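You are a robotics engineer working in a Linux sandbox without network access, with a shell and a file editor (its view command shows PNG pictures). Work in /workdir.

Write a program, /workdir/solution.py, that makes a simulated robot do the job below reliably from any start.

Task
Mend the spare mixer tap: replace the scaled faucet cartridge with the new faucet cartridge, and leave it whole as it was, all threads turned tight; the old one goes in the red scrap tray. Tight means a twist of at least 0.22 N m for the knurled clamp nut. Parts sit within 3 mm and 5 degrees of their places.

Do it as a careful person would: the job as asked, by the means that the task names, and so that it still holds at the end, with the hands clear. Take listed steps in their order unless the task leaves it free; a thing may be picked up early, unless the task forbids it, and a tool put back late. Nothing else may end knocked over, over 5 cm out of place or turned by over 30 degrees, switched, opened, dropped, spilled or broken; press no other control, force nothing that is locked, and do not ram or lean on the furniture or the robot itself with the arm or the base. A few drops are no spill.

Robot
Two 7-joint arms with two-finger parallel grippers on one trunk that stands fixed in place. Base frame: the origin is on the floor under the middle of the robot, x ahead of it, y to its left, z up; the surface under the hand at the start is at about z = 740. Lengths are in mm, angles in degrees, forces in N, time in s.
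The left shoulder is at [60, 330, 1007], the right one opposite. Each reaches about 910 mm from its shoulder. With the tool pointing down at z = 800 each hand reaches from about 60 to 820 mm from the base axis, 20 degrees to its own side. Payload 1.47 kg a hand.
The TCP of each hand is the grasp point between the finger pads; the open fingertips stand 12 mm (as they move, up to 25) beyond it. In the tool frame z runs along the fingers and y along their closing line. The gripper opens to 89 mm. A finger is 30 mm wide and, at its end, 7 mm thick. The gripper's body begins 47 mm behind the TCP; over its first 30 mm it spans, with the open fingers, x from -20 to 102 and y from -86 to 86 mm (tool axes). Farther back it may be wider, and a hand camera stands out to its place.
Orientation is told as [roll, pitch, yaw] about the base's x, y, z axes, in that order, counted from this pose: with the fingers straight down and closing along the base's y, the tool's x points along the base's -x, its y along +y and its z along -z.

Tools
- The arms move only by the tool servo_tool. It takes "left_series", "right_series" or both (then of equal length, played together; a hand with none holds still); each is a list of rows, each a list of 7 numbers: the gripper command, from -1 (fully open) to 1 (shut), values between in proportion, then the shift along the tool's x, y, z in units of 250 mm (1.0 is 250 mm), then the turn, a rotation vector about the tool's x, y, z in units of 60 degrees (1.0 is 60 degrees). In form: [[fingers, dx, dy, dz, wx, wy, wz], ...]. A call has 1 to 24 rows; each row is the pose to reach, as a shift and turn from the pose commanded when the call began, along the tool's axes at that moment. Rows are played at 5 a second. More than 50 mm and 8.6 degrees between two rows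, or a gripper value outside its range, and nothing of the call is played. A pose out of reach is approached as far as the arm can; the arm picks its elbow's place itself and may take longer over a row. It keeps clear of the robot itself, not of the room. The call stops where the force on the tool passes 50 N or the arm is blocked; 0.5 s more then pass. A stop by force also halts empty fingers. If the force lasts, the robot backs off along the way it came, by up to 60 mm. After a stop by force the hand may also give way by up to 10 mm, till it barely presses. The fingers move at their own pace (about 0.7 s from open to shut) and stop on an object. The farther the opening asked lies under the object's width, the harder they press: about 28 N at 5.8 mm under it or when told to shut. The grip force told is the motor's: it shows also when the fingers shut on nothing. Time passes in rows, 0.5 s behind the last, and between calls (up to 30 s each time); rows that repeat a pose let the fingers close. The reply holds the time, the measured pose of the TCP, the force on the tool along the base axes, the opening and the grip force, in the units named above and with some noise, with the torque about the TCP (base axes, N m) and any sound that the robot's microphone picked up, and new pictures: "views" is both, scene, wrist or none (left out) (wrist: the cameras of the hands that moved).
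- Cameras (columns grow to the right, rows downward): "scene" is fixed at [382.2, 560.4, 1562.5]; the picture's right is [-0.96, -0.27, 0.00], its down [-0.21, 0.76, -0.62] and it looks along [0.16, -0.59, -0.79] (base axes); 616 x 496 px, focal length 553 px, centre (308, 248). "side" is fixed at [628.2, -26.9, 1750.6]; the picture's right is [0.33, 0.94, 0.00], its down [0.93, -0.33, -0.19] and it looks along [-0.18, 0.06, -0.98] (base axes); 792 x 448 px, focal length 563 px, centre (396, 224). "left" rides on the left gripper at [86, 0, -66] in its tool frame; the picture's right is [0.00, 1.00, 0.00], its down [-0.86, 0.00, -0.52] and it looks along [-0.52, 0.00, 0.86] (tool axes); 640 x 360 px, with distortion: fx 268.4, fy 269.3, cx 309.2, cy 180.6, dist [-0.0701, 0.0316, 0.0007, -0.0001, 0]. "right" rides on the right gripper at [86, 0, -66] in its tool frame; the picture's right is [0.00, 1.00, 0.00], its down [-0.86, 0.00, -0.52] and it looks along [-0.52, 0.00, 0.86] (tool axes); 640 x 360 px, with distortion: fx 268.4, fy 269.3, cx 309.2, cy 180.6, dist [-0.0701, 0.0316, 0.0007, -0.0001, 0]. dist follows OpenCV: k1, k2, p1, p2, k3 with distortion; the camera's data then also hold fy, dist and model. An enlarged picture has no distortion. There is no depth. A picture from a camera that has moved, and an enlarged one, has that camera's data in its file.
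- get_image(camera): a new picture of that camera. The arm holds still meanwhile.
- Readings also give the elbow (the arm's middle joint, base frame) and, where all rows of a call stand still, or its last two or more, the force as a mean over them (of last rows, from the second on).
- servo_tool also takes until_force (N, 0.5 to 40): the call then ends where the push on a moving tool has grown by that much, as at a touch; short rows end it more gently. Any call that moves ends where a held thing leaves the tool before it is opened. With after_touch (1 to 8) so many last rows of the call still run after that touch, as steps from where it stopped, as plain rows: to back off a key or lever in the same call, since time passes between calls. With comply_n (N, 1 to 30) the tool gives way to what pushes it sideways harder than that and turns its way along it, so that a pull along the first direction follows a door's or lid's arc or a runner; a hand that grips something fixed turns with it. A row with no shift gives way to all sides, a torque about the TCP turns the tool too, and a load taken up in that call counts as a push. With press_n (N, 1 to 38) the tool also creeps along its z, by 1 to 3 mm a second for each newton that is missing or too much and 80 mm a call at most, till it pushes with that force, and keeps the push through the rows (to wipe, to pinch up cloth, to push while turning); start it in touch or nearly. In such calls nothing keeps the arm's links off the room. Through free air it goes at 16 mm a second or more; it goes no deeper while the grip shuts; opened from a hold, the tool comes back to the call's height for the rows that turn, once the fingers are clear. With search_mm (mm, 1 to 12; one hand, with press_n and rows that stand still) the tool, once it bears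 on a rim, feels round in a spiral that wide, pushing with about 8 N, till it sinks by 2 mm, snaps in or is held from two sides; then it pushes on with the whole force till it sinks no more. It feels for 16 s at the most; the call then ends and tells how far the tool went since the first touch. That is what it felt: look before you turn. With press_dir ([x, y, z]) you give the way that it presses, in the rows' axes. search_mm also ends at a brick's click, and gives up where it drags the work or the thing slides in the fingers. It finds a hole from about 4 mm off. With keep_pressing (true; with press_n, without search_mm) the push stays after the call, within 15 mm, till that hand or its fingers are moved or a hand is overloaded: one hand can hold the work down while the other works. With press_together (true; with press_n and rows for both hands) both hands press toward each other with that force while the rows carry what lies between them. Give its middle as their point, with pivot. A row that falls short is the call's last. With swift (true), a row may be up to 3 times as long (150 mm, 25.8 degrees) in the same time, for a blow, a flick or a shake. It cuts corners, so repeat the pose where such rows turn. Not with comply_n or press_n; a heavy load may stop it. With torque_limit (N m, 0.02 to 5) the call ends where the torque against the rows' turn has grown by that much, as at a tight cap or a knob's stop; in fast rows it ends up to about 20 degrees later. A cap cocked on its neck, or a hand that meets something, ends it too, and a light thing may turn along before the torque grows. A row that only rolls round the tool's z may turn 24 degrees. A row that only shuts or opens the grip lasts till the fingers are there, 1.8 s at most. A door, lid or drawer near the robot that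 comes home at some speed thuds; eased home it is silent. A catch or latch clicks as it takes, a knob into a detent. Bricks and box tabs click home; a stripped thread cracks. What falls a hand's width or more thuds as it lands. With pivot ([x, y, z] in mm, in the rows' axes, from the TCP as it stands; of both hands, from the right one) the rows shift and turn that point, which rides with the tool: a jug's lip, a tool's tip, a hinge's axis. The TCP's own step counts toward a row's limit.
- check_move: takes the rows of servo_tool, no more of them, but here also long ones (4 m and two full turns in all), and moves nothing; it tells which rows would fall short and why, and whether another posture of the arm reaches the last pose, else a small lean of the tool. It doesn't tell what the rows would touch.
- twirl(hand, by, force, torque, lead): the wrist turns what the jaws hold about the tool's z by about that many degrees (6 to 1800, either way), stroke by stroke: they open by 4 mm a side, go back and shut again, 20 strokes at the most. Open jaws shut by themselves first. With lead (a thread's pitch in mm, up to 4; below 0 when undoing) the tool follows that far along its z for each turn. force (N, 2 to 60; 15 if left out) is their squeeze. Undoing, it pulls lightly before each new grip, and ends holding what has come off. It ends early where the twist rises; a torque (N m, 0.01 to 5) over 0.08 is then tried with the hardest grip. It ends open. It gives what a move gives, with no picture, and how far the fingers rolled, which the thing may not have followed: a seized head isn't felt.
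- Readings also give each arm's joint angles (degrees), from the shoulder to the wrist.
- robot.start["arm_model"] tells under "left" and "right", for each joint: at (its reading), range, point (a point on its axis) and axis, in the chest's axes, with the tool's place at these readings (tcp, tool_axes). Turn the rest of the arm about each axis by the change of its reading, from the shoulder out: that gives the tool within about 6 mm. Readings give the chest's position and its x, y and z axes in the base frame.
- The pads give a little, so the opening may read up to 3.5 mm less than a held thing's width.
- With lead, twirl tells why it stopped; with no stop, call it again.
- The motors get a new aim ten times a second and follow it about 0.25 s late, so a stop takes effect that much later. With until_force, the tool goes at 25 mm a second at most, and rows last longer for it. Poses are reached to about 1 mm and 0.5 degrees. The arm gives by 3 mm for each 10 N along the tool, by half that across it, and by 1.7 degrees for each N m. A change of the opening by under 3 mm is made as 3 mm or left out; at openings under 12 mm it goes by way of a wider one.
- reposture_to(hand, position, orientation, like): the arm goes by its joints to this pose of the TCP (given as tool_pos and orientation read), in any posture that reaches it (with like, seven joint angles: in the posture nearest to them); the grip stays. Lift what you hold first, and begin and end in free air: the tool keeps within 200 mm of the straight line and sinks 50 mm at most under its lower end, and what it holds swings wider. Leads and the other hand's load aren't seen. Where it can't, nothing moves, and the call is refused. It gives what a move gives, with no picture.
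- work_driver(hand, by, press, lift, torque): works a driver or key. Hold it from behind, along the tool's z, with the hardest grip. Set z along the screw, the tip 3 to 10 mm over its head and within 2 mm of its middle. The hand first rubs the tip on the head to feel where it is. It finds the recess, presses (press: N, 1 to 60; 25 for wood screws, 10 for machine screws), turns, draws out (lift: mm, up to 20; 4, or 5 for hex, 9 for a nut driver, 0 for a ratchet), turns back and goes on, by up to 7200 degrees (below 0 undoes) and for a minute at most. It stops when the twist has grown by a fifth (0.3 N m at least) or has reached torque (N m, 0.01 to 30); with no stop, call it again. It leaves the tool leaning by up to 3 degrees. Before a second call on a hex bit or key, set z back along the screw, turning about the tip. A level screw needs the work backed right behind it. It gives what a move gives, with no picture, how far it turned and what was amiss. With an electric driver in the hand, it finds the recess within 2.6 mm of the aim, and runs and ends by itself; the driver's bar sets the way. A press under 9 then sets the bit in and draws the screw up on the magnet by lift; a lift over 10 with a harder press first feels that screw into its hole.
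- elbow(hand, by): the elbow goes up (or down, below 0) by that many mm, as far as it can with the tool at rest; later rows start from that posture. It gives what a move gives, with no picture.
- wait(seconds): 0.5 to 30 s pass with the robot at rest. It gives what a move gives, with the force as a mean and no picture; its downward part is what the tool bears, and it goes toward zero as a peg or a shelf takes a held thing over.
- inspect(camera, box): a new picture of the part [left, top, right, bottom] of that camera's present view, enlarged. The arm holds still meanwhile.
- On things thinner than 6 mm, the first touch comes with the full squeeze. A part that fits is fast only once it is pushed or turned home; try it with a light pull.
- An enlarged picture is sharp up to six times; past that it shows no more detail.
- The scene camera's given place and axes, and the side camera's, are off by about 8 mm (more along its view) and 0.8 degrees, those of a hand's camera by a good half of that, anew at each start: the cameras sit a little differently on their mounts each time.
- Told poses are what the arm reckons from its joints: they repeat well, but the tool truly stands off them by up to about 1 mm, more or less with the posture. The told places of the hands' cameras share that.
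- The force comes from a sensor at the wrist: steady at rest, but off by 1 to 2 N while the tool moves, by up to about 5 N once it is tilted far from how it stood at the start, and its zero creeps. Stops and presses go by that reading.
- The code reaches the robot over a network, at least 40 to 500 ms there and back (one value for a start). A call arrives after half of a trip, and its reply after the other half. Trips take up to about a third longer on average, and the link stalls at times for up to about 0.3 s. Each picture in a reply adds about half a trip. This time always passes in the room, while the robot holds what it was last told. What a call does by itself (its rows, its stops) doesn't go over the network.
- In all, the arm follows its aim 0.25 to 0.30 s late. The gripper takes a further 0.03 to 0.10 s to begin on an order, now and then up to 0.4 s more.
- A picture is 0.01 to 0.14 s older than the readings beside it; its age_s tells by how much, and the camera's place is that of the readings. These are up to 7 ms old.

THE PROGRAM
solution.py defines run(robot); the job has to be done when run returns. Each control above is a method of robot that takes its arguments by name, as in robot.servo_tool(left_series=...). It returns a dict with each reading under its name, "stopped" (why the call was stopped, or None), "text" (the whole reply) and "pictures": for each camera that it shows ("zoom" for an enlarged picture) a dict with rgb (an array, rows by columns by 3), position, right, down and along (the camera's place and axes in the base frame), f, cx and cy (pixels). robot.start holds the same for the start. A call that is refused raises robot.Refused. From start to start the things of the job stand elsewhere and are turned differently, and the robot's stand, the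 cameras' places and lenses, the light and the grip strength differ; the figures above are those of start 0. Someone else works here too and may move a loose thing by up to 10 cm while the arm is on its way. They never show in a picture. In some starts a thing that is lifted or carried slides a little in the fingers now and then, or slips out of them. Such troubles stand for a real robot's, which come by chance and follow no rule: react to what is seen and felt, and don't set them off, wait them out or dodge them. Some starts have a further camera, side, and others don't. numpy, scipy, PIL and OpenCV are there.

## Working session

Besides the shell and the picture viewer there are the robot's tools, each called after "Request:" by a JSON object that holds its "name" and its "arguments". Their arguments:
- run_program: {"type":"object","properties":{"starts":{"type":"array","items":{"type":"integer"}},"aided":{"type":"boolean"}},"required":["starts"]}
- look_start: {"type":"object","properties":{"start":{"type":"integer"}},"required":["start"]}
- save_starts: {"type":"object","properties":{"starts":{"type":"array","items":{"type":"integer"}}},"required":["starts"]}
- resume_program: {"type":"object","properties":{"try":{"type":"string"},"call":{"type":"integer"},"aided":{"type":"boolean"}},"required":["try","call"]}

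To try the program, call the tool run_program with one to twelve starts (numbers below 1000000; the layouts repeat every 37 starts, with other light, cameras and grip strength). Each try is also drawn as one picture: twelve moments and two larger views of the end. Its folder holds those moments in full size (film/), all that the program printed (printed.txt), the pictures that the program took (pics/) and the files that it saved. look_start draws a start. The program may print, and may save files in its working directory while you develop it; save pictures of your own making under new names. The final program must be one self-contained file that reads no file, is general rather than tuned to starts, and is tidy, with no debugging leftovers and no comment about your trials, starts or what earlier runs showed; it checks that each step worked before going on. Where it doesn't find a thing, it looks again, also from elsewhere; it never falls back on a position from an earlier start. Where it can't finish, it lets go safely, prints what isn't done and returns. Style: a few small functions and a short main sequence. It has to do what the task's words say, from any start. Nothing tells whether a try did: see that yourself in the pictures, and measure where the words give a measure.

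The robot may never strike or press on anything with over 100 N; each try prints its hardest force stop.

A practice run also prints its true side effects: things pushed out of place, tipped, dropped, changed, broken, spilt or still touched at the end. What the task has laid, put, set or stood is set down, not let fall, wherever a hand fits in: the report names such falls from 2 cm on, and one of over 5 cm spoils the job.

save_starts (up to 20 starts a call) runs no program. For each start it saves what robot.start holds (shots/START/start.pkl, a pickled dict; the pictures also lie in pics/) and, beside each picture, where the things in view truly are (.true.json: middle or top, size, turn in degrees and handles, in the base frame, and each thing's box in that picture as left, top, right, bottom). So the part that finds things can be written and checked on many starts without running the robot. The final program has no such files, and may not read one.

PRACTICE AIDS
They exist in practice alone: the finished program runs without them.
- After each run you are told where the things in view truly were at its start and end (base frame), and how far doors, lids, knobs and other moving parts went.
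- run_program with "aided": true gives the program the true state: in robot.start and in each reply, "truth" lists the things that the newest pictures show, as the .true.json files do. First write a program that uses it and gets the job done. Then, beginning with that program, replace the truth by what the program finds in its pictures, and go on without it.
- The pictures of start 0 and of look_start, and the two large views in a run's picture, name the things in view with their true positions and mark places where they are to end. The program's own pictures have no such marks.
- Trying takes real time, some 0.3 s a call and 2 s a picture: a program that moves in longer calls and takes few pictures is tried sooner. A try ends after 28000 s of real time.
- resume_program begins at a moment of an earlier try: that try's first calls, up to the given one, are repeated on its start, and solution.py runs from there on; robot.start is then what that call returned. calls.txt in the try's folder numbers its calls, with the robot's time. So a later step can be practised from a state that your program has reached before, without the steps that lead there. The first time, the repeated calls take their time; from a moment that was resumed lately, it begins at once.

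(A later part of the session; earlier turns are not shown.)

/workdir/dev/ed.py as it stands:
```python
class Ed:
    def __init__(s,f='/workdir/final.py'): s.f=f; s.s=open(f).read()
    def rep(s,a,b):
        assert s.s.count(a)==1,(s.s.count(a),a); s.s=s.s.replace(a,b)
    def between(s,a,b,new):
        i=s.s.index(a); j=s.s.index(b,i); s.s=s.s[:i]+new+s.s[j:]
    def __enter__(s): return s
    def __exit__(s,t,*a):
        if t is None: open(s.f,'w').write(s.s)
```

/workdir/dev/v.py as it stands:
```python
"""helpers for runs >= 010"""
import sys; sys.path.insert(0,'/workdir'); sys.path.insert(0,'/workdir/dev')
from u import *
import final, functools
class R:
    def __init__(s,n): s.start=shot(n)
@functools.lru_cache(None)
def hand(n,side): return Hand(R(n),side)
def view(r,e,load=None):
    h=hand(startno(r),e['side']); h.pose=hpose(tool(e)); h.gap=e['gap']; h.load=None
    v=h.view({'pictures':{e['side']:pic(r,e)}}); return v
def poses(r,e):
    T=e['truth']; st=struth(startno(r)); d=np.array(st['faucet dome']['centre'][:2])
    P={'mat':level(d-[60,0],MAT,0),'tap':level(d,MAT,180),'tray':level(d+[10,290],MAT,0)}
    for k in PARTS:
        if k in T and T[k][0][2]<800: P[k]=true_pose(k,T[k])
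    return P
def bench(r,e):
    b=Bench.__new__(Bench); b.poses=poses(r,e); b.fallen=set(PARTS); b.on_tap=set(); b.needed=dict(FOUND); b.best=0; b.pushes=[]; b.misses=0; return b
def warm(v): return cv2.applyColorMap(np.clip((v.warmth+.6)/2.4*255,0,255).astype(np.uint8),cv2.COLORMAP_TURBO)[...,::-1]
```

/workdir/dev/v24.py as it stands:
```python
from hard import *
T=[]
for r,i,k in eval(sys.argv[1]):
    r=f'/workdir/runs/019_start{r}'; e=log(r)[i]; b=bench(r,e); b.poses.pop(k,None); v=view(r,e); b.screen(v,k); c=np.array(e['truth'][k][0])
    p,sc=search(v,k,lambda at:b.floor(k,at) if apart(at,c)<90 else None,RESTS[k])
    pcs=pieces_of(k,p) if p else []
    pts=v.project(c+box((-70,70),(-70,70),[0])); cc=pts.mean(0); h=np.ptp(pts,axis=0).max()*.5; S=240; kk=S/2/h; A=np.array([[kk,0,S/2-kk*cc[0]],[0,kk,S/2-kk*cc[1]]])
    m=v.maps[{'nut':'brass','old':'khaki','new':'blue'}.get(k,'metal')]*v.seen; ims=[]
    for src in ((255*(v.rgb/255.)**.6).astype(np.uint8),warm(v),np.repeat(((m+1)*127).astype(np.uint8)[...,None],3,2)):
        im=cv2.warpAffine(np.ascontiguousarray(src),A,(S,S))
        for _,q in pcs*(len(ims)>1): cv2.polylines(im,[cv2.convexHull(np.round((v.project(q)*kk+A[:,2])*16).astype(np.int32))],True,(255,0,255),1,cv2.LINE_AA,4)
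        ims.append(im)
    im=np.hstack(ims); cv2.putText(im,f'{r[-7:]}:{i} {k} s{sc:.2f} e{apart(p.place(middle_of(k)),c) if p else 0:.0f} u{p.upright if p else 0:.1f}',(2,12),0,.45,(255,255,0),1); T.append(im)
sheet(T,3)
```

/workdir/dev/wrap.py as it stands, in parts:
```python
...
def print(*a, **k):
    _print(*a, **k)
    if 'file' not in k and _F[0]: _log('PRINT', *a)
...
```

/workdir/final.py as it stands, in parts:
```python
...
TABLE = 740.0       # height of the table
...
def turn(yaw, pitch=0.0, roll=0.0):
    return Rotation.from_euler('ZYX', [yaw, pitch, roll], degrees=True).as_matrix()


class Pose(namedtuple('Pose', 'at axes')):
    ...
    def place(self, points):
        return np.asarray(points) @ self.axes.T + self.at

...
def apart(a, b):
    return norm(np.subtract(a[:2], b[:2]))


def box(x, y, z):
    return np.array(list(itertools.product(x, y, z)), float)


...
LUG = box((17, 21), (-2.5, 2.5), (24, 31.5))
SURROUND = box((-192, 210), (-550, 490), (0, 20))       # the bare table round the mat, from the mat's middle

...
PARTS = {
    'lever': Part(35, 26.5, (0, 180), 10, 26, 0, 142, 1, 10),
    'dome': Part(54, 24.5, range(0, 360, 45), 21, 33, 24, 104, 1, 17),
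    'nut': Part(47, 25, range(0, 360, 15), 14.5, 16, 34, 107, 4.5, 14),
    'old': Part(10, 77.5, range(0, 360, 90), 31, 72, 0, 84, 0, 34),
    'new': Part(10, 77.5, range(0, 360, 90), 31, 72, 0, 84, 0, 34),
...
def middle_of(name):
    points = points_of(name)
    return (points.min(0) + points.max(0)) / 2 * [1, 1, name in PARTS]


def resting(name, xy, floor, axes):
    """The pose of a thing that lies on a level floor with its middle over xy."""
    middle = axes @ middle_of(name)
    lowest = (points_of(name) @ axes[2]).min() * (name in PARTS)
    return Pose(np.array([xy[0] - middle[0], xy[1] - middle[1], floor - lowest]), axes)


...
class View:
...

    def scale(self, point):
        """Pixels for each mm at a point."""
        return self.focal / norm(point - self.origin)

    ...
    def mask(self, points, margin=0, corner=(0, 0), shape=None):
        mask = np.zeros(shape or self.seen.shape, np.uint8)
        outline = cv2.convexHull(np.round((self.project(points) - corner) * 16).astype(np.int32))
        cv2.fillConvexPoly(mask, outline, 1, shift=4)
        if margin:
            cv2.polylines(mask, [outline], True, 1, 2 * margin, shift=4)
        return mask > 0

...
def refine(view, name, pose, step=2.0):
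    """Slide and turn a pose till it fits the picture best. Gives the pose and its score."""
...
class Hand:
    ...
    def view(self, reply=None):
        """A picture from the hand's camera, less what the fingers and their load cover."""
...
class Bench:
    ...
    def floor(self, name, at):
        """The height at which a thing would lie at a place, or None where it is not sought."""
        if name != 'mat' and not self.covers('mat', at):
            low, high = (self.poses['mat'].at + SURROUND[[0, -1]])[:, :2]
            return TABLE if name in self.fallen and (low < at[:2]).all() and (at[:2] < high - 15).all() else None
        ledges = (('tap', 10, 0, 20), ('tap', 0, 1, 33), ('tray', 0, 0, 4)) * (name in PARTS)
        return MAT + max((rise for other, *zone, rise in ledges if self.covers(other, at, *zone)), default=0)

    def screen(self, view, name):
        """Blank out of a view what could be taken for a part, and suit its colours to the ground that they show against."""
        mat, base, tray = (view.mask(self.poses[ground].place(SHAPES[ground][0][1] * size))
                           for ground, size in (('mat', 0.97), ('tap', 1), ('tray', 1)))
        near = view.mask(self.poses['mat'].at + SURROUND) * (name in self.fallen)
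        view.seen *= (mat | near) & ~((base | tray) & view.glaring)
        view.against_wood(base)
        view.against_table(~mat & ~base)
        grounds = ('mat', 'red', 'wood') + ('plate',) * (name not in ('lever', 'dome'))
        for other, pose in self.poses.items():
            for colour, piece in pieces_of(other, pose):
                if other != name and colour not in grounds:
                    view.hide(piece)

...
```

```bash
cd /workdir && cp dev/final_run024.py solution.py; grep -E '> (spot|verify|choose|push)|PRINT' runs/026_start33/trace.txt | grep -v 'spot tap' | grep -v 'False p[0-9]* $' | cut -c1-130 | head -90; cd dev; sed 's/019_start{r}/026_start{r}/' v24.py > v26.py; IDX=$(grep -E '> verify \w+ False' ../runs/026_start33/trace.txt | awk '{printf "(33,%s,\x27%s\x27),", substr($6,2), $4}'); echo $IDX; OMP_NUM_THREADS=1 timeout 60 python v26.py "[$IDX]"
```

```text
[0.0]   > spot mat True p-1 548.3 -72.5 748.0 yaw 0.0 up 0.00 0.00 1.00 s0.67
[0.0]   > spot tray True p-1 620.8 214.8 748.0 yaw -4.0 up 0.00 0.00 1.00 s0.78
[284.6]   > spot new True p0 739.5 -248.1 757.5 yaw -86.0 up -1.00 0.00 0.00 s0.61
[286.8]   > spot new True p1 740.1 -249.5 757.5 yaw -85.8 up -1.00 0.00 0.00 s0.62
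[286.8]   > push_clear new False
[286.8] PRINT fit new: there is no room to take it
[293.9]   > spot new True p3 740.8 -249.5 757.5 yaw -85.8 up -1.00 0.00 0.00 s0.61
[293.9]   > choose_grasp new square False q 0 hand 742.0 -265.4 773.3 yaw 94.2 up -0.00 0.00 1.00
[304.7]   > verify new False p4 740.8 -249.5 757.5 yaw -85.8 up -1.00 0.00 0.00
[304.7] PRINT fit new: it is not where it was
[313.3]   > spot new True p6 739.8 -249.4 757.5 yaw -85.8 up -1.00 0.00 0.00 s0.61
[313.3]   > choose_grasp new square False q 0 hand 741.0 -265.4 773.3 yaw 94.2 up -0.00 0.00 1.00
[323.2]   > verify new False p7 739.8 -249.4 757.5 yaw -85.8 up -1.00 0.00 0.00
[323.2] PRINT fit new: it is not where it was
[332.0]   > spot new True p9 739.8 -249.3 757.5 yaw -85.8 up -1.00 0.00 0.00 s0.61
[348.1]   > push_clear new True
[348.1] PRINT fit new: it had to be pushed clear
[356.0]   > spot new True p11 729.8 -267.3 757.5 yaw -85.8 up -1.00 0.00 0.00 s0.59
[356.0]   > choose_grasp new square False q 0 hand 730.4 -274.8 776.8 yaw -85.8 up 0.34 -0.00 0.94
[369.3]   > verify new True p12 727.8 -263.8 757.5 yaw -85.8 up -1.00 0.00 0.00
[394.1]   > spot new True p13 610.2 -414.2 765.5 yaw 142.9 up -1.00 0.00 0.00 s0.81
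[394.1]   > spot new True p14 610.1 -414.2 765.5 yaw 142.9 up -1.00 0.00 0.00 s0.81
[394.1]   > choose_grasp new square True q 0 hand 597.3 -404.5 781.3 yaw -37.1 up 0.00 0.00 1.00
[401.2]   > verify new True p15 609.8 -415.8 765.5 yaw 141.9 up -1.00 0.00 0.00
[405.6]   > verify new True p16 609.6 -416.5 765.5 yaw 140.9 up -1.00 0.00 0.00
[482.2]   > spot new True p17 478.1 166.6 748.0 yaw -81.2 up 0.00 0.00 1.00 s0.73
[490.6]   > spot new True p18 478.7 165.9 748.0 yaw -81.2 up 0.00 0.00 1.00 s0.75
[501.5]   > choose_grasp new square True q 90 hand 479.2 165.9 825.5 yaw 6.8 up 0.00 0.00 1.00
[504.3]   > verify new True p22 479.9 165.8 748.0 yaw 6.8 up 0.00 0.00 1.00
[507.6]   > verify new True p23 480.7 165.6 748.0 yaw 6.8 up 0.00 0.00 1.00
[532.5] PRINT FITTED
[536.8]   > spot dome True p25 479.6 -394.0 748.0 yaw 0.0 up 0.00 0.00 1.00 s0.65
[536.8]   > choose_grasp dome square True q -90 hand 479.6 -394.0 772.5 yaw 135.0 up 0.00 0.00 1.00
[540.3]   > verify dome True p26 480.1 -393.2 748.0 yaw 0.0 up 0.00 0.00 1.00
[543.6]   > verify dome True p27 478.9 -391.1 748.0 yaw 0.0 up 0.00 0.00 1.00
[562.2] PRINT DROPPED dome
[566.8]   > spot dome True p29 736.0 -188.0 740.0 yaw 0.0 up 0.00 0.00 1.00 s0.71
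[569.1]   > spot dome False p30 736.0 -188.0 740.0 yaw 0.0 up 0.00 0.00 1.00 s0.28
[572.3]   > spot dome True p31 736.8 -189.1 740.0 yaw 0.0 up 0.00 0.00 1.00 s0.71
[575.9]   > spot dome False p32 736.8 -189.1 740.0 yaw 0.0 up 0.00 0.00 1.00 s0.27
[579.1]   > spot dome True p33 736.2 -188.1 740.0 yaw 0.0 up 0.00 0.00 1.00 s0.61
[582.1]   > spot dome False p34 736.2 -188.1 740.0 yaw 0.0 up 0.00 0.00 1.00 s0.30
[585.8]   > spot dome True p35 738.2 -188.2 740.0 yaw 0.0 up 0.00 0.00 1.00 s0.63
[590.4]   > spot dome False p36 738.2 -188.2 740.0 yaw 0.0 up 0.00 0.00 1.00 s0.26
[594.5]   > spot dome True p37 737.3 -189.2 740.0 yaw 0.0 up 0.00 0.00 1.00 s0.69
[601.2]   > spot dome False p38 737.3 -189.2 740.0 yaw 0.0 up 0.00 0.00 1.00 s0.28
[605.2]   > spot dome False p39 737.3 -189.2 740.0 yaw 0.0 up 0.00 0.00 1.00 s0.00
[610.8]   > spot dome False p40 737.3 -189.2 740.0 yaw 0.0 up 0.00 0.00 1.00 s-1.00
[618.5]   > spot dome False p41 737.3 -189.2 740.0 yaw 0.0 up 0.00 0.00 1.00 s-1.00
[625.0]   > spot dome False p42 737.3 -189.2 740.0 yaw 0.0 up 0.00 0.00 1.00 s-1.00
[629.6]   > spot dome False p43 737.3 -189.2 740.0 yaw 0.0 up 0.00 0.00 1.00 s-1.00
[639.7]   > spot dome False p44 737.3 -189.2 740.0 yaw 0.0 up 0.00 0.00 1.00 s-1.00
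[643.3]   > spot dome False p45 737.3 -189.2 740.0 yaw 0.0 up 0.00 0.00 1.00 s-1.00
[643.3] PRINT _recover dome: cannot see the dome
[650.2]   > spot dome True p47 733.9 -191.4 740.0 yaw 0.0 up 0.00 0.00 1.00 s0.68
[655.2]   > spot dome True p48 736.9 -187.9 740.0 yaw 0.0 up 0.00 0.00 1.00 s0.29
[655.2]   > choose_grasp dome square False q 0 hand 736.9 -187.9 764.5 yaw 135.0 up 0.00 0.00 1.00
[664.5]   > verify dome False p49 736.9 -187.9 740.0 yaw 0.0 up 0.00 0.00 1.00
[664.5] PRINT _recover dome: it is not where it was
[668.4]   > spot dome True p50 736.2 -187.9 740.0 yaw 0.0 up 0.00 0.00 1.00 s0.31
[668.4]   > choose_grasp dome square False q 0 hand 736.2 -187.9 764.5 yaw 135.0 up 0.00 0.00 1.00
[677.7]   > verify dome False p51 736.2 -187.9 740.0 yaw 0.0 up 0.00 0.00 1.00
[677.7] PRINT _recover dome: it is not where it was
[681.7]   > spot dome True p52 736.2 -187.9 740.0 yaw 0.0 up 0.00 0.00 1.00 s0.30
[700.0]   > push_clear dome True
[700.0] PRINT _recover dome: it had to be pushed clear
[707.7]   > spot dome True p53 735.9 -189.8 740.0 yaw 0.0 up 0.00 0.00 1.00 s0.30
[707.7]   > choose_grasp dome square False q 0 hand 735.9 -189.8 764.5 yaw 135.0 up 0.00 0.00 1.00
[718.4]   > verify dome False p54 735.9 -189.8 740.0 yaw 0.0 up 0.00 0.00 1.00
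[718.4] PRINT _recover dome: it is not where it was
[722.4]   > spot dome True p55 735.2 -189.5 740.0 yaw 0.0 up 0.00 0.00 1.00 s0.28
[740.4]   > push_clear dome True
[740.4] PRINT _recover dome: it had to be pushed clear
[748.0]   > spot dome True p56 735.8 -190.0 740.0 yaw 0.0 up 0.00 0.00 1.00 s0.26
[748.0]   > choose_grasp dome square False q 0 hand 735.8 -190.0 764.5 yaw 135.0 up 0.00 0.00 1.00
[758.8]   > verify dome False p57 735.8 -190.0 740.0 yaw 0.0 up 0.00 0.00 1.00
[758.8] PRINT _recover dome: it is not where it was
[762.9]   > spot dome True p58 735.3 -189.2 740.0 yaw 0.0 up 0.00 0.00 1.00 s0.29
[782.0]   > push_clear dome True
[782.0] PRINT _recover dome: it had to be pushed clear
[782.0] PRINT FAILED dome 8 tries have failed
[792.4]   > spot lever True p59 569.9 -329.7 754.0 yaw 151.0 up -0.34 0.00 0.94 s0.85
[792.4]   > choose_grasp lever square True q 0 hand 561.9 -325.3 778.9 yaw 151.0 up -0.34 0.00 0.94
[795.7]   > verify lever True p60 572.0 -329.3 754.0 yaw 151.5 up -0.34 0.00 0.94
[800.1]   > verify lever True p61 570.8 -328.3 754.0 yaw 151.5 up -0.34 0.00 0.94
[815.3] PRINT DROPPED lever
[820.6]   > spot lever True p62 728.9 -368.3 754.0 yaw -144.0 up -0.34 0.00 0.94 s0.72
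[841.4]   > push_clear lever True
[841.4] PRINT _recover lever: it had to be pushed clear
[845.9]   > spot lever True p63 727.1 -365.3 754.0 yaw -144.0 up -0.34 0.00 0.94 s0.70
(33,4,'new'),(33,7,'new'),(33,49,'dome'),(33,51,'dome'),(33,54,'dome'),(33,57,'dome'),(33,72,'nut'),
```

View /workdir/tmp/m.png

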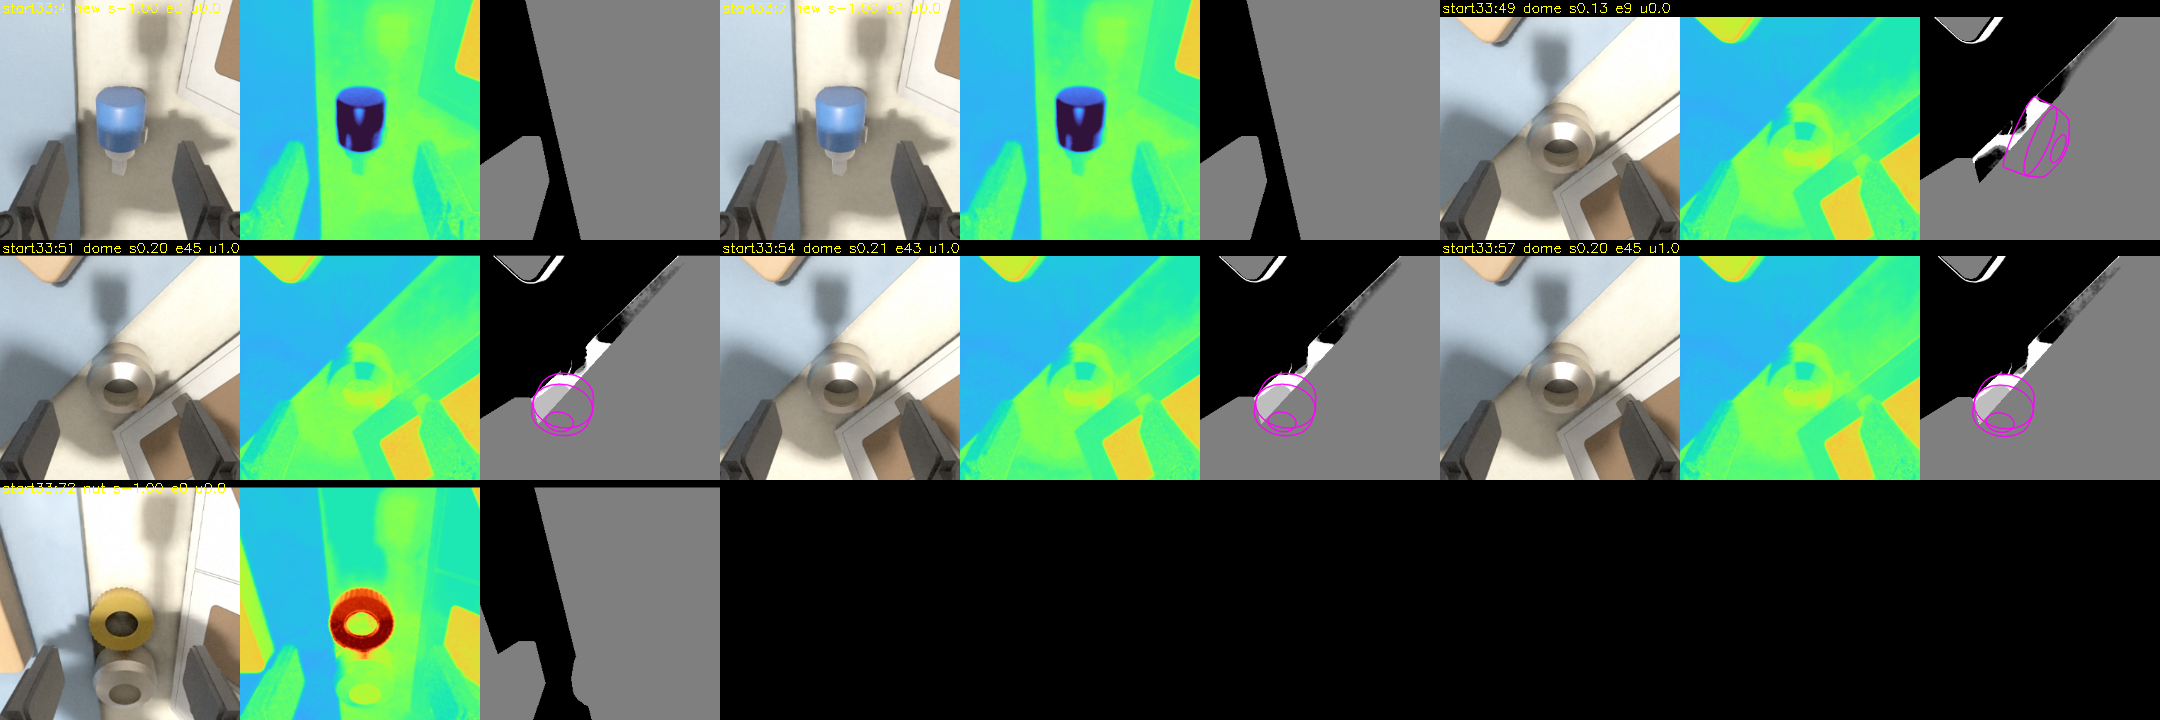

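```bash
cd /workdir/dev && cat > e8.py <<'EOF'
from ed import *
with Ed() as e:
    e.rep("SURROUND = box((-192, 210), (-550, 490), (0, 20))       # the bare table round the mat, from the mat's middle",
          "# The bare table round the mat, from the mat's middle.\nSURROUND = box(np.linspace(-192, 210, 11), np.linspace(-550, 490, 27), (0, 20))")
    e.rep('''    def scale(self, point):''','''    def ahead(self, points):
        """Those of some points that lie before the camera."""
        return points[(points - self.origin) @ self.matrix[2] > 20]

    def scale(self, point):''')
    e.rep("near = view.mask(self.poses['mat'].at + SURROUND) * (name in self.fallen)",
          "near = name in self.fallen and view.mask(view.ahead(self.poses['mat'].at + SURROUND))")
EOF
python e8.py; export OMP_NUM_THREADS=1
cat > t2.py <<'EOF'
from hard import *
r='/workdir/runs/026_start33'
for i,k in [(4,'new'),(7,'new'),(30,'dome'),(32,'dome'),(49,'dome'),(51,'dome'),(72,'nut')]:
    e=log(r)[i]; b=bench(r,e); v=view(r,e); b.poses.pop(k,None); b.screen(v,k); c=e['truth'][k][0]
    tp=resting(k,c,TABLE,turn(-86,90) if k=='new' else turn(0)); p,sc=refine(v,k,tp)
    print(i,k,round(sc,2),round(apart(p.place(middle_of(k)),c),1))
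EOF
(timeout 50 python sim.py 6 "[('drop','new',20,1,40,(137,-210),-8)]" | tail -9) & timeout 40 python t2.py; wait
```

```text
4 new 0.43 3.3
7 new 0.42 4.8
30 dome 0.29 1.7
32 dome 0.3 1.9
49 dome 0.54 2.0
51 dome 0.6 2.8
72 nut 0.81 1.0
fit new: it had to be pushed clear
HIT right [ 756.40770437 -233.21417073  781.27741821] 8.0
423s cpu 15 fit new [-0. -0. 84.] left
The nut is tight at 0.45 N m.
516s cpu 16 fit nut [ -0.  -0. 107.] left
570s cpu 16 fit dome [  0.  -0. 104.] left
608s cpu 17 fit lever [ -0.   0. 142.] left
The tap is mended.
6 t 614 cpu 17 calls 263 pics 47 turned 1095 [('new', [-0.0, -0.0, 0.0], 0), ('lever', [-0.2, 0.0, 0.0], 0)] old [0. 0. 4.]
```

```bash
cd /workdir/dev && export OMP_NUM_THREADS=1 && cp ../final.py final_before_wide.py && sed -i 's/np.linspace(-192, 210, 11)/np.linspace(-192, 226, 11)/; s/(at\[:2\] < high - 15)/(at[:2] < high - 25)/' ../final.py && cat > t3.py <<'EOF'
from off import *
if __name__=='__main__':
    cv2.setNumThreads(1); A,B=pickle.load(open('off2set.pkl','rb'))
    B=[b for b in B if b[2] in ('lever','dome','nut','new')]
    with mp.Pool(2) as P: R=P.map(one,[(a,0) for a in B],4)
    for k in PARTS: print(k,np.sort([sc for s,sc,*_ in R if s[2]==k])[::-1][:6].round(2))
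EOF
timeout 20 python t2.py; timeout 80 python t3.py
```

```text
4 new 0.46 3.6
7 new 0.46 4.6
30 dome 0.29 1.9
32 dome 0.3 2.1
49 dome 0.56 7.0
51 dome 0.6 4.8
72 nut 0.81 1.0
lever [0.54 0.4  0.38 0.36 0.35 0.33]
dome [0.32 0.32 0.29 0.29 0.24 0.23]
nut [-1 -1 -1 -1 -1 -1]
old []
new [0.32 0.31 0.3  0.29 0.29 0.25]
```

```bash
cd /workdir && cp dev/final_before_wide.py final.py && cp final.py dev/final_run027.py && cat > dev/cap.py <<'EOF'


_run = run


def run(robot):
    class Capped:
        start, Refused, now = robot.start, robot.Refused, 0

        def __getattr__(self, name):
            def call(**options):
                if self.now > 880:
                    raise TimeoutError('practice time cap')
                reply = getattr(robot, name)(**options)
                self.now = reply.get('time', self.now)
                return reply
            return call
    _run(Capped())
EOF
cat final.py dev/cap.py > solution.py && python -m py_compile solution.py && diff dev/final_run024.py final.py | grep -c '^[<>]'
```

```text
40
```

Request:
{"name": "run_program", "arguments": {"starts": [8140,9213,10377,11459,12586,13630,14772,15841,16969,18055], "aided": false}}

```text
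start 8140: the program crashed; ended at 882 s after 429 calls; force stops 0; side effects: fr dome is still touched; picture: runs/027_start8140/film.png
truly, at the start (base frame, mm): new faucet cartridge middle [450.0, -236.0, 784.0], turned 171.0 degrees; faucet dome middle [558.0, -20.0, 869.0], turned -90.0 degrees; spare faucet lever middle [524.0, -20.0, 906.0], turned -90.0 degrees; scrap top [568.0, 270.0, 752.0], turned -90.0 degrees; spare mixer tap middle [523.0, -20.0, 807.0], turned -90.0 degrees; faucet board middle [498.0, -20.0, 744.0], turned -90.0 degrees; red scrap tray middle [568.0, 270.0, 760.0], turned -90.0 degrees
truly, at the end (base frame, mm): new faucet cartridge middle [560.0, -20.0, 868.0], turned -90.0 degrees; knurled clamp nut middle [559.0, -20.0, 863.0], turned 101.0 degrees; faucet dome middle [462.0, 17.0, 1060.0], turned 2.0 degrees; spare faucet lever middle [573.0, -319.0, 757.0], turned -119.0 degrees; scaled faucet cartridge middle [571.0, 273.0, 788.0], turned -66.0 degrees; scrap top [568.0, 270.0, 752.0], turned -90.0 degrees; spare mixer tap middle [523.0, -20.0, 807.0], turned -90.0 degrees; faucet board middle [498.0, -20.0, 744.0], turned -90.0 degrees; red scrap tray middle [568.0, 270.0, 760.0], turned -90.0 degrees; faucet leaflet middle [830.0, -28.0, 873.0], turned -106.0 degrees
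fit new: the fingers are empty
fit new: the fingers are empty
The nut is tight at 0.52 N m.
fit dome: the fingers are empty
fit dome: cannot see the dome
fit dome: it is not on the tap
fit dome: cannot see the dome
fit dome: it is not on the tap
Stopped: practice time cap. Not done: fit dome, fit lever
Traceback (most recent call last):
  File "solution.py", line 1208, in run
    _run(Capped())
    ~~~~^^^^^^^^^^
  File "solution.py", line 1190, in run
    withdraw(bench)
    ~~~~~~~~^^^^^^^
  File "solution.py", line 1172, in withdraw
    put_down(bench, hand, bench.free_spot(hand, [hand]))
    ~~~~~~~~^^^^^^^^^^^^^^^^^^^^^^^^^^^^^^^^^^^^^^^^^^^^
  File "solution.py", line 887, in put_down
    if not hand.lower(target, 15):
           ~~~~~~~~~~^^^^^^^^^^^^
  File "solution.py", line 558, in lower
    self.travel(target.moved(np.clip(self.over(target.at).at[2] - target.at[2], 0, 90) * UP), 3)
    ~~~~~~~~~~~^^^^^^^^^^^^^^^^^^^^^^^^^^^^^^^^^^^^^^^^^^^^^^^^^^^^^^^^^^^^^^^^^^^^^^^^^^^^^^^^^
  File "solution.py", line 543, in travel
    self.other.park()
    ~~~~~~~~~~~~~~~^^
  File "solution.py", line 538, in park
    self.rise()
    ~~~~~~~~~^^
  File "solution.py", line 527, in rise
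    self.move(self.pose.then(level((0, 0), 130, 0)), 10)
    ~~~~~~~~~^^^^^^^^^^^^^^^^^^^^^^^^^^^^^^^^^^^^^^^^^^^
  File "solution.py", line 509, in move
    if self.play(rows + rows[-1:]):
       ~~~~~~~~~^^^^^^^^^^^^^^^^^^
  File "solution.py", line 432, in play
    reply = self.robot.servo_tool(**{self.side + '_series': series}, **options)
  File "solution.py", line 1203, in call
    raise TimeoutError('practice time cap')
TimeoutError: practice time cap

start 9213: the program ran to its end; ended at 586 s after 285 calls; force stops 0; side effects: none; picture: runs/027_start9213/film.png
truly, at the start (base frame, mm): new faucet cartridge middle [450.0, -236.0, 784.0], turned 171.0 degrees; faucet dome middle [558.0, -20.0, 869.0], turned -90.0 degrees; spare faucet lever middle [524.0, -20.0, 906.0], turned -90.0 degrees; scrap top [568.0, 270.0, 752.0], turned -90.0 degrees; red scrap tray middle [568.0, 270.0, 760.0], turned -90.0 degrees; spare mixer tap middle [523.0, -20.0, 807.0], turned -90.0 degrees; faucet board middle [498.0, -20.0, 744.0], turned -90.0 degrees
truly, at the end (base frame, mm): new faucet cartridge middle [559.0, -20.0, 868.0], turned -90.0 degrees; faucet dome middle [558.0, -21.0, 869.0], turned -90.0 degrees; spare faucet lever middle [524.0, -20.0, 906.0], turned -91.0 degrees; scaled faucet cartridge middle [567.0, 267.0, 788.0], turned -121.0 degrees; scrap top [568.0, 270.0, 752.0], turned -90.0 degrees; red scrap tray middle [568.0, 270.0, 760.0], turned -90.0 degrees
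The nut is tight at 0.45 N m.
The tap is mended.

start 10377: the program ran to its end; ended at 490 s after 282 calls; force stops 0; side effects: none; picture: runs/027_start10377/film.png
truly, at the start (base frame, mm): new faucet cartridge middle [668.0, -120.0, 784.0], turned 22.0 degrees; faucet dome middle [608.0, 30.0, 869.0], turned -90.0 degrees; spare faucet lever middle [574.0, 30.0, 906.0], turned -90.0 degrees; scrap top [618.0, 320.0, 752.0], turned -90.0 degrees; spare mixer tap middle [573.0, 30.0, 807.0], turned -90.0 degrees; faucet board middle [548.0, 30.0, 744.0], turned -90.0 degrees
truly, at the end (base frame, mm): new faucet cartridge middle [608.0, 29.0, 868.0], turned -90.0 degrees; faucet dome middle [607.0, 29.0, 869.0], turned -90.0 degrees; spare faucet lever middle [573.0, 29.0, 906.0], turned -90.0 degrees; scaled faucet cartridge middle [617.0, 321.0, 788.0], turned -61.0 degrees; scrap top [618.0, 320.0, 752.0], turned -90.0 degrees; red scrap tray middle [618.0, 320.0, 760.0], turned -90.0 degrees
The nut is tight at 0.42 N m.
The tap is mended.

start 11459: the program ran to its end; ended at 642 s after 340 calls; force stops 0; side effects: none; picture: runs/027_start11459/film.png
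truly, at the start (base frame, mm): new faucet cartridge middle [562.0, -274.0, 784.0], turned 49.0 degrees; faucet dome middle [558.0, -20.0, 869.0], turned -90.0 degrees; spare faucet lever middle [524.0, -20.0, 906.0], turned -90.0 degrees; scrap top [568.0, 270.0, 752.0], turned -90.0 degrees; spare mixer tap middle [523.0, -20.0, 807.0], turned -90.0 degrees; faucet board middle [498.0, -20.0, 744.0], turned -90.0 degrees
truly, at the end (base frame, mm): new faucet cartridge middle [560.0, -19.0, 868.0], turned -91.0 degrees; knurled clamp nut middle [558.0, -20.0, 863.0], turned 103.0 degrees; faucet dome middle [558.0, -20.0, 869.0], turned -89.0 degrees; spare faucet lever middle [524.0, -18.0, 906.0], turned -92.0 degrees; scaled faucet cartridge middle [570.0, 271.0, 788.0], turned -67.0 degrees; scrap top [568.0, 270.0, 752.0], turned -90.0 degrees; red scrap tray middle [568.0, 270.0, 760.0], turned -90.0 degrees
fit new: the fingers are empty
The nut is tight at 0.69 N m.
The tap is mended.

start 12586: the program ran to its end; ended at 515 s after 281 calls; force stops 0; side effects: none; picture: runs/027_start12586/film.png
truly, at the start (base frame, mm): new faucet cartridge middle [714.0, -164.0, 784.0], turned 117.0 degrees; faucet dome middle [658.0, 30.0, 869.0], turned -90.0 degrees; spare faucet lever middle [624.0, 30.0, 906.0], turned -90.0 degrees; scrap top [668.0, 320.0, 752.0], turned -90.0 degrees; red scrap tray middle [668.0, 320.0, 760.0], turned -90.0 degrees
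truly, at the end (base frame, mm): new faucet cartridge middle [659.0, 31.0, 868.0], turned -90.0 degrees; faucet dome middle [658.0, 31.0, 869.0], turned -90.0 degrees; spare faucet lever middle [624.0, 31.0, 906.0], turned -90.0 degrees; scaled faucet cartridge middle [667.0, 321.0, 788.0], turned -150.0 degrees; scrap top [668.0, 320.0, 752.0], turned -90.0 degrees
The nut is tight at 0.49 N m.
The tap is mended.

start 13630: the program ran to its end; ended at 682 s after 350 calls; force stops 0; side effects: none; picture: runs/027_start13630/film.png
truly, at the start (base frame, mm): new faucet cartridge middle [653.0, -222.0, 784.0], turned 9.0 degrees; faucet dome middle [658.0, -70.0, 869.0], turned -90.0 degrees; spare faucet lever middle [624.0, -70.0, 906.0], turned -90.0 degrees; scrap top [668.0, 220.0, 752.0], turned -90.0 degrees; spare mixer tap middle [623.0, -70.0, 807.0], turned -90.0 degrees; faucet board middle [598.0, -70.0, 744.0], turned -90.0 degrees
truly, at the end (base frame, mm): new faucet cartridge middle [660.0, -69.0, 868.0], turned -91.0 degrees; faucet dome middle [659.0, -70.0, 869.0], turned -89.0 degrees; spare faucet lever middle [625.0, -70.0, 906.0], turned -90.0 degrees; scaled faucet cartridge middle [671.0, 221.0, 769.0], turned -72.0 degrees; scrap top [668.0, 220.0, 752.0], turned -90.0 degrees
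remove lever: the fingers are empty
scrap old: the fingers are empty
The nut is tight at 0.53 N m.
The tap is mended.

start 14772: the program ran to its end; ended at 494 s after 286 calls; force stops 0; side effects: none; picture: runs/027_start14772/film.png
truly, at the start (base frame, mm): new faucet cartridge middle [581.0, -323.0, 784.0], turned 101.0 degrees; faucet dome middle [608.0, -170.0, 869.0], turned -90.0 degrees; spare faucet lever middle [574.0, -170.0, 906.0], turned -90.0 degrees; scrap top [618.0, 120.0, 752.0], turned -90.0 degrees
truly, at the end (base frame, mm): new faucet cartridge middle [610.0, -170.0, 868.0], turned -90.0 degrees; faucet dome middle [608.0, -170.0, 869.0], turned -89.0 degrees; spare faucet lever middle [574.0, -170.0, 906.0], turned -90.0 degrees; scaled faucet cartridge middle [619.0, 122.0, 788.0], turned -80.0 degrees; scrap top [618.0, 120.0, 752.0], turned -90.0 degrees; faucet board middle [548.0, -170.0, 744.0], turned -90.0 degrees
fit nut: it is not where it was
The nut is tight at 0.44 N m.
The tap is mended.

start 15841: the program ran to its end; ended at 550 s after 286 calls; force stops 0; side effects: none; picture: runs/027_start15841/film.png
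truly, at the start (base frame, mm): new faucet cartridge middle [622.0, -323.0, 784.0], turned 134.0 degrees; faucet dome middle [608.0, -120.0, 869.0], turned -90.0 degrees; spare faucet lever middle [574.0, -120.0, 906.0], turned -90.0 degrees; scrap top [618.0, 170.0, 752.0], turned -90.0 degrees; red scrap tray middle [618.0, 170.0, 760.0], turned -90.0 degrees; spare mixer tap middle [573.0, -120.0, 807.0], turned -90.0 degrees; faucet board middle [548.0, -120.0, 744.0], turned -90.0 degrees
truly, at the end (base frame, mm): new faucet cartridge middle [610.0, -120.0, 868.0], turned -90.0 degrees; faucet dome middle [608.0, -120.0, 869.0], turned -88.0 degrees; spare faucet lever middle [574.0, -120.0, 906.0], turned -90.0 degrees; scaled faucet cartridge middle [620.0, 169.0, 788.0], turned -76.0 degrees; scrap top [618.0, 170.0, 752.0], turned -90.0 degrees
The nut is tight at 0.47 N m.
fit dome: it is not where it was
The tap is mended.

start 16969: the program ran to its end; ended at 593 s after 281 calls; force stops 0; side effects: none; picture: runs/027_start16969/film.png
truly, at the start (base frame, mm): new faucet cartridge middle [672.0, -143.0, 784.0], turned 142.0 degrees; faucet dome middle [608.0, 30.0, 869.0], turned -90.0 degrees; spare faucet lever middle [574.0, 30.0, 906.0], turned -90.0 degrees; scrap top [618.0, 320.0, 752.0], turned -90.0 degrees; spare mixer tap middle [573.0, 30.0, 807.0], turned -90.0 degrees; faucet board middle [548.0, 30.0, 744.0], turned -90.0 degrees
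truly, at the end (base frame, mm): new faucet cartridge middle [609.0, 30.0, 868.0], turned -91.0 degrees; faucet dome middle [608.0, 29.0, 869.0], turned -88.0 degrees; spare faucet lever middle [574.0, 30.0, 906.0], turned -91.0 degrees; scaled faucet cartridge middle [618.0, 320.0, 788.0], turned -152.0 degrees; scrap top [618.0, 320.0, 752.0], turned -90.0 degrees; red scrap tray middle [618.0, 320.0, 760.0], turned -90.0 degrees
fit nut: it is not where it was
The nut is tight at 0.43 N m.
The tap is mended.

start 18055: the program ran to its end; ended at 571 s after 314 calls; force stops 0; side effects: none; picture: runs/027_start18055/film.png
truly, at the start (base frame, mm): new faucet cartridge middle [529.0, -332.0, 784.0], turned 63.0 degrees; faucet dome middle [608.0, -120.0, 869.0], turned -90.0 degrees; spare faucet lever middle [574.0, -120.0, 906.0], turned -90.0 degrees; scrap top [618.0, 170.0, 752.0], turned -90.0 degrees
truly, at the end (base frame, mm): new faucet cartridge middle [610.0, -120.0, 868.0], turned -91.0 degrees; faucet dome middle [609.0, -120.0, 869.0], turned -89.0 degrees; spare faucet lever middle [575.0, -119.0, 906.0], turned -91.0 degrees; scaled faucet cartridge middle [621.0, 169.0, 788.0], turned -75.0 degrees; scrap top [618.0, 170.0, 752.0], turned -90.0 degrees
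fit nut: it is not down on its seat
fit nut: it is not down on its seat
The nut is tight at 0.43 N m.
The tap is mended.
```

```bash
cd /workdir && cp final.py solution.py && python -m py_compile solution.py && cmp final.py dev/final_run027.py; wc -l solution.py; tail -25 solution.py; grep -n -E "open\(|np\.load|pickle|imread|imwrite|truth|CAP|880" solution.py
```

```text
1190 solution.py

def withdraw(bench):
    """Set down whatever is held, and take the hands away."""
    for hand in sorted(bench.hands, key=lambda hand: not hand.load):
        try:
            if hand.load:
                put_down(bench, hand, bench.free_spot(hand, [hand]))
            hand.park()
        except (Miss, Stuck) as trouble:
            print(f'the {hand.side} hand could not withdraw: {trouble}')


def run(robot):
    bench = Bench(robot)
    steps = [(survey, 'mat'), (survey, 'tap'), (survey, 'tray'), (survey, 'new'), (approach, 'tap'),
             (remove, 'lever'), (remove, 'dome'), (remove, 'nut'), (scrap, 'old'),
             (fit, 'new'), (fit, 'nut'), (fit, 'dome'), (fit, 'lever')]
    try:
        while steps:
            persist(bench, *steps[0])
            steps.pop(0)
        print('The tap is mended.')
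    except Exception as trouble:    # whatever it is, the hands still have to let go and withdraw
        print(f'Stopped: {trouble}. Not done:', ', '.join(f'{step.__name__} {name}' for step, name in steps))
    withdraw(bench)
```

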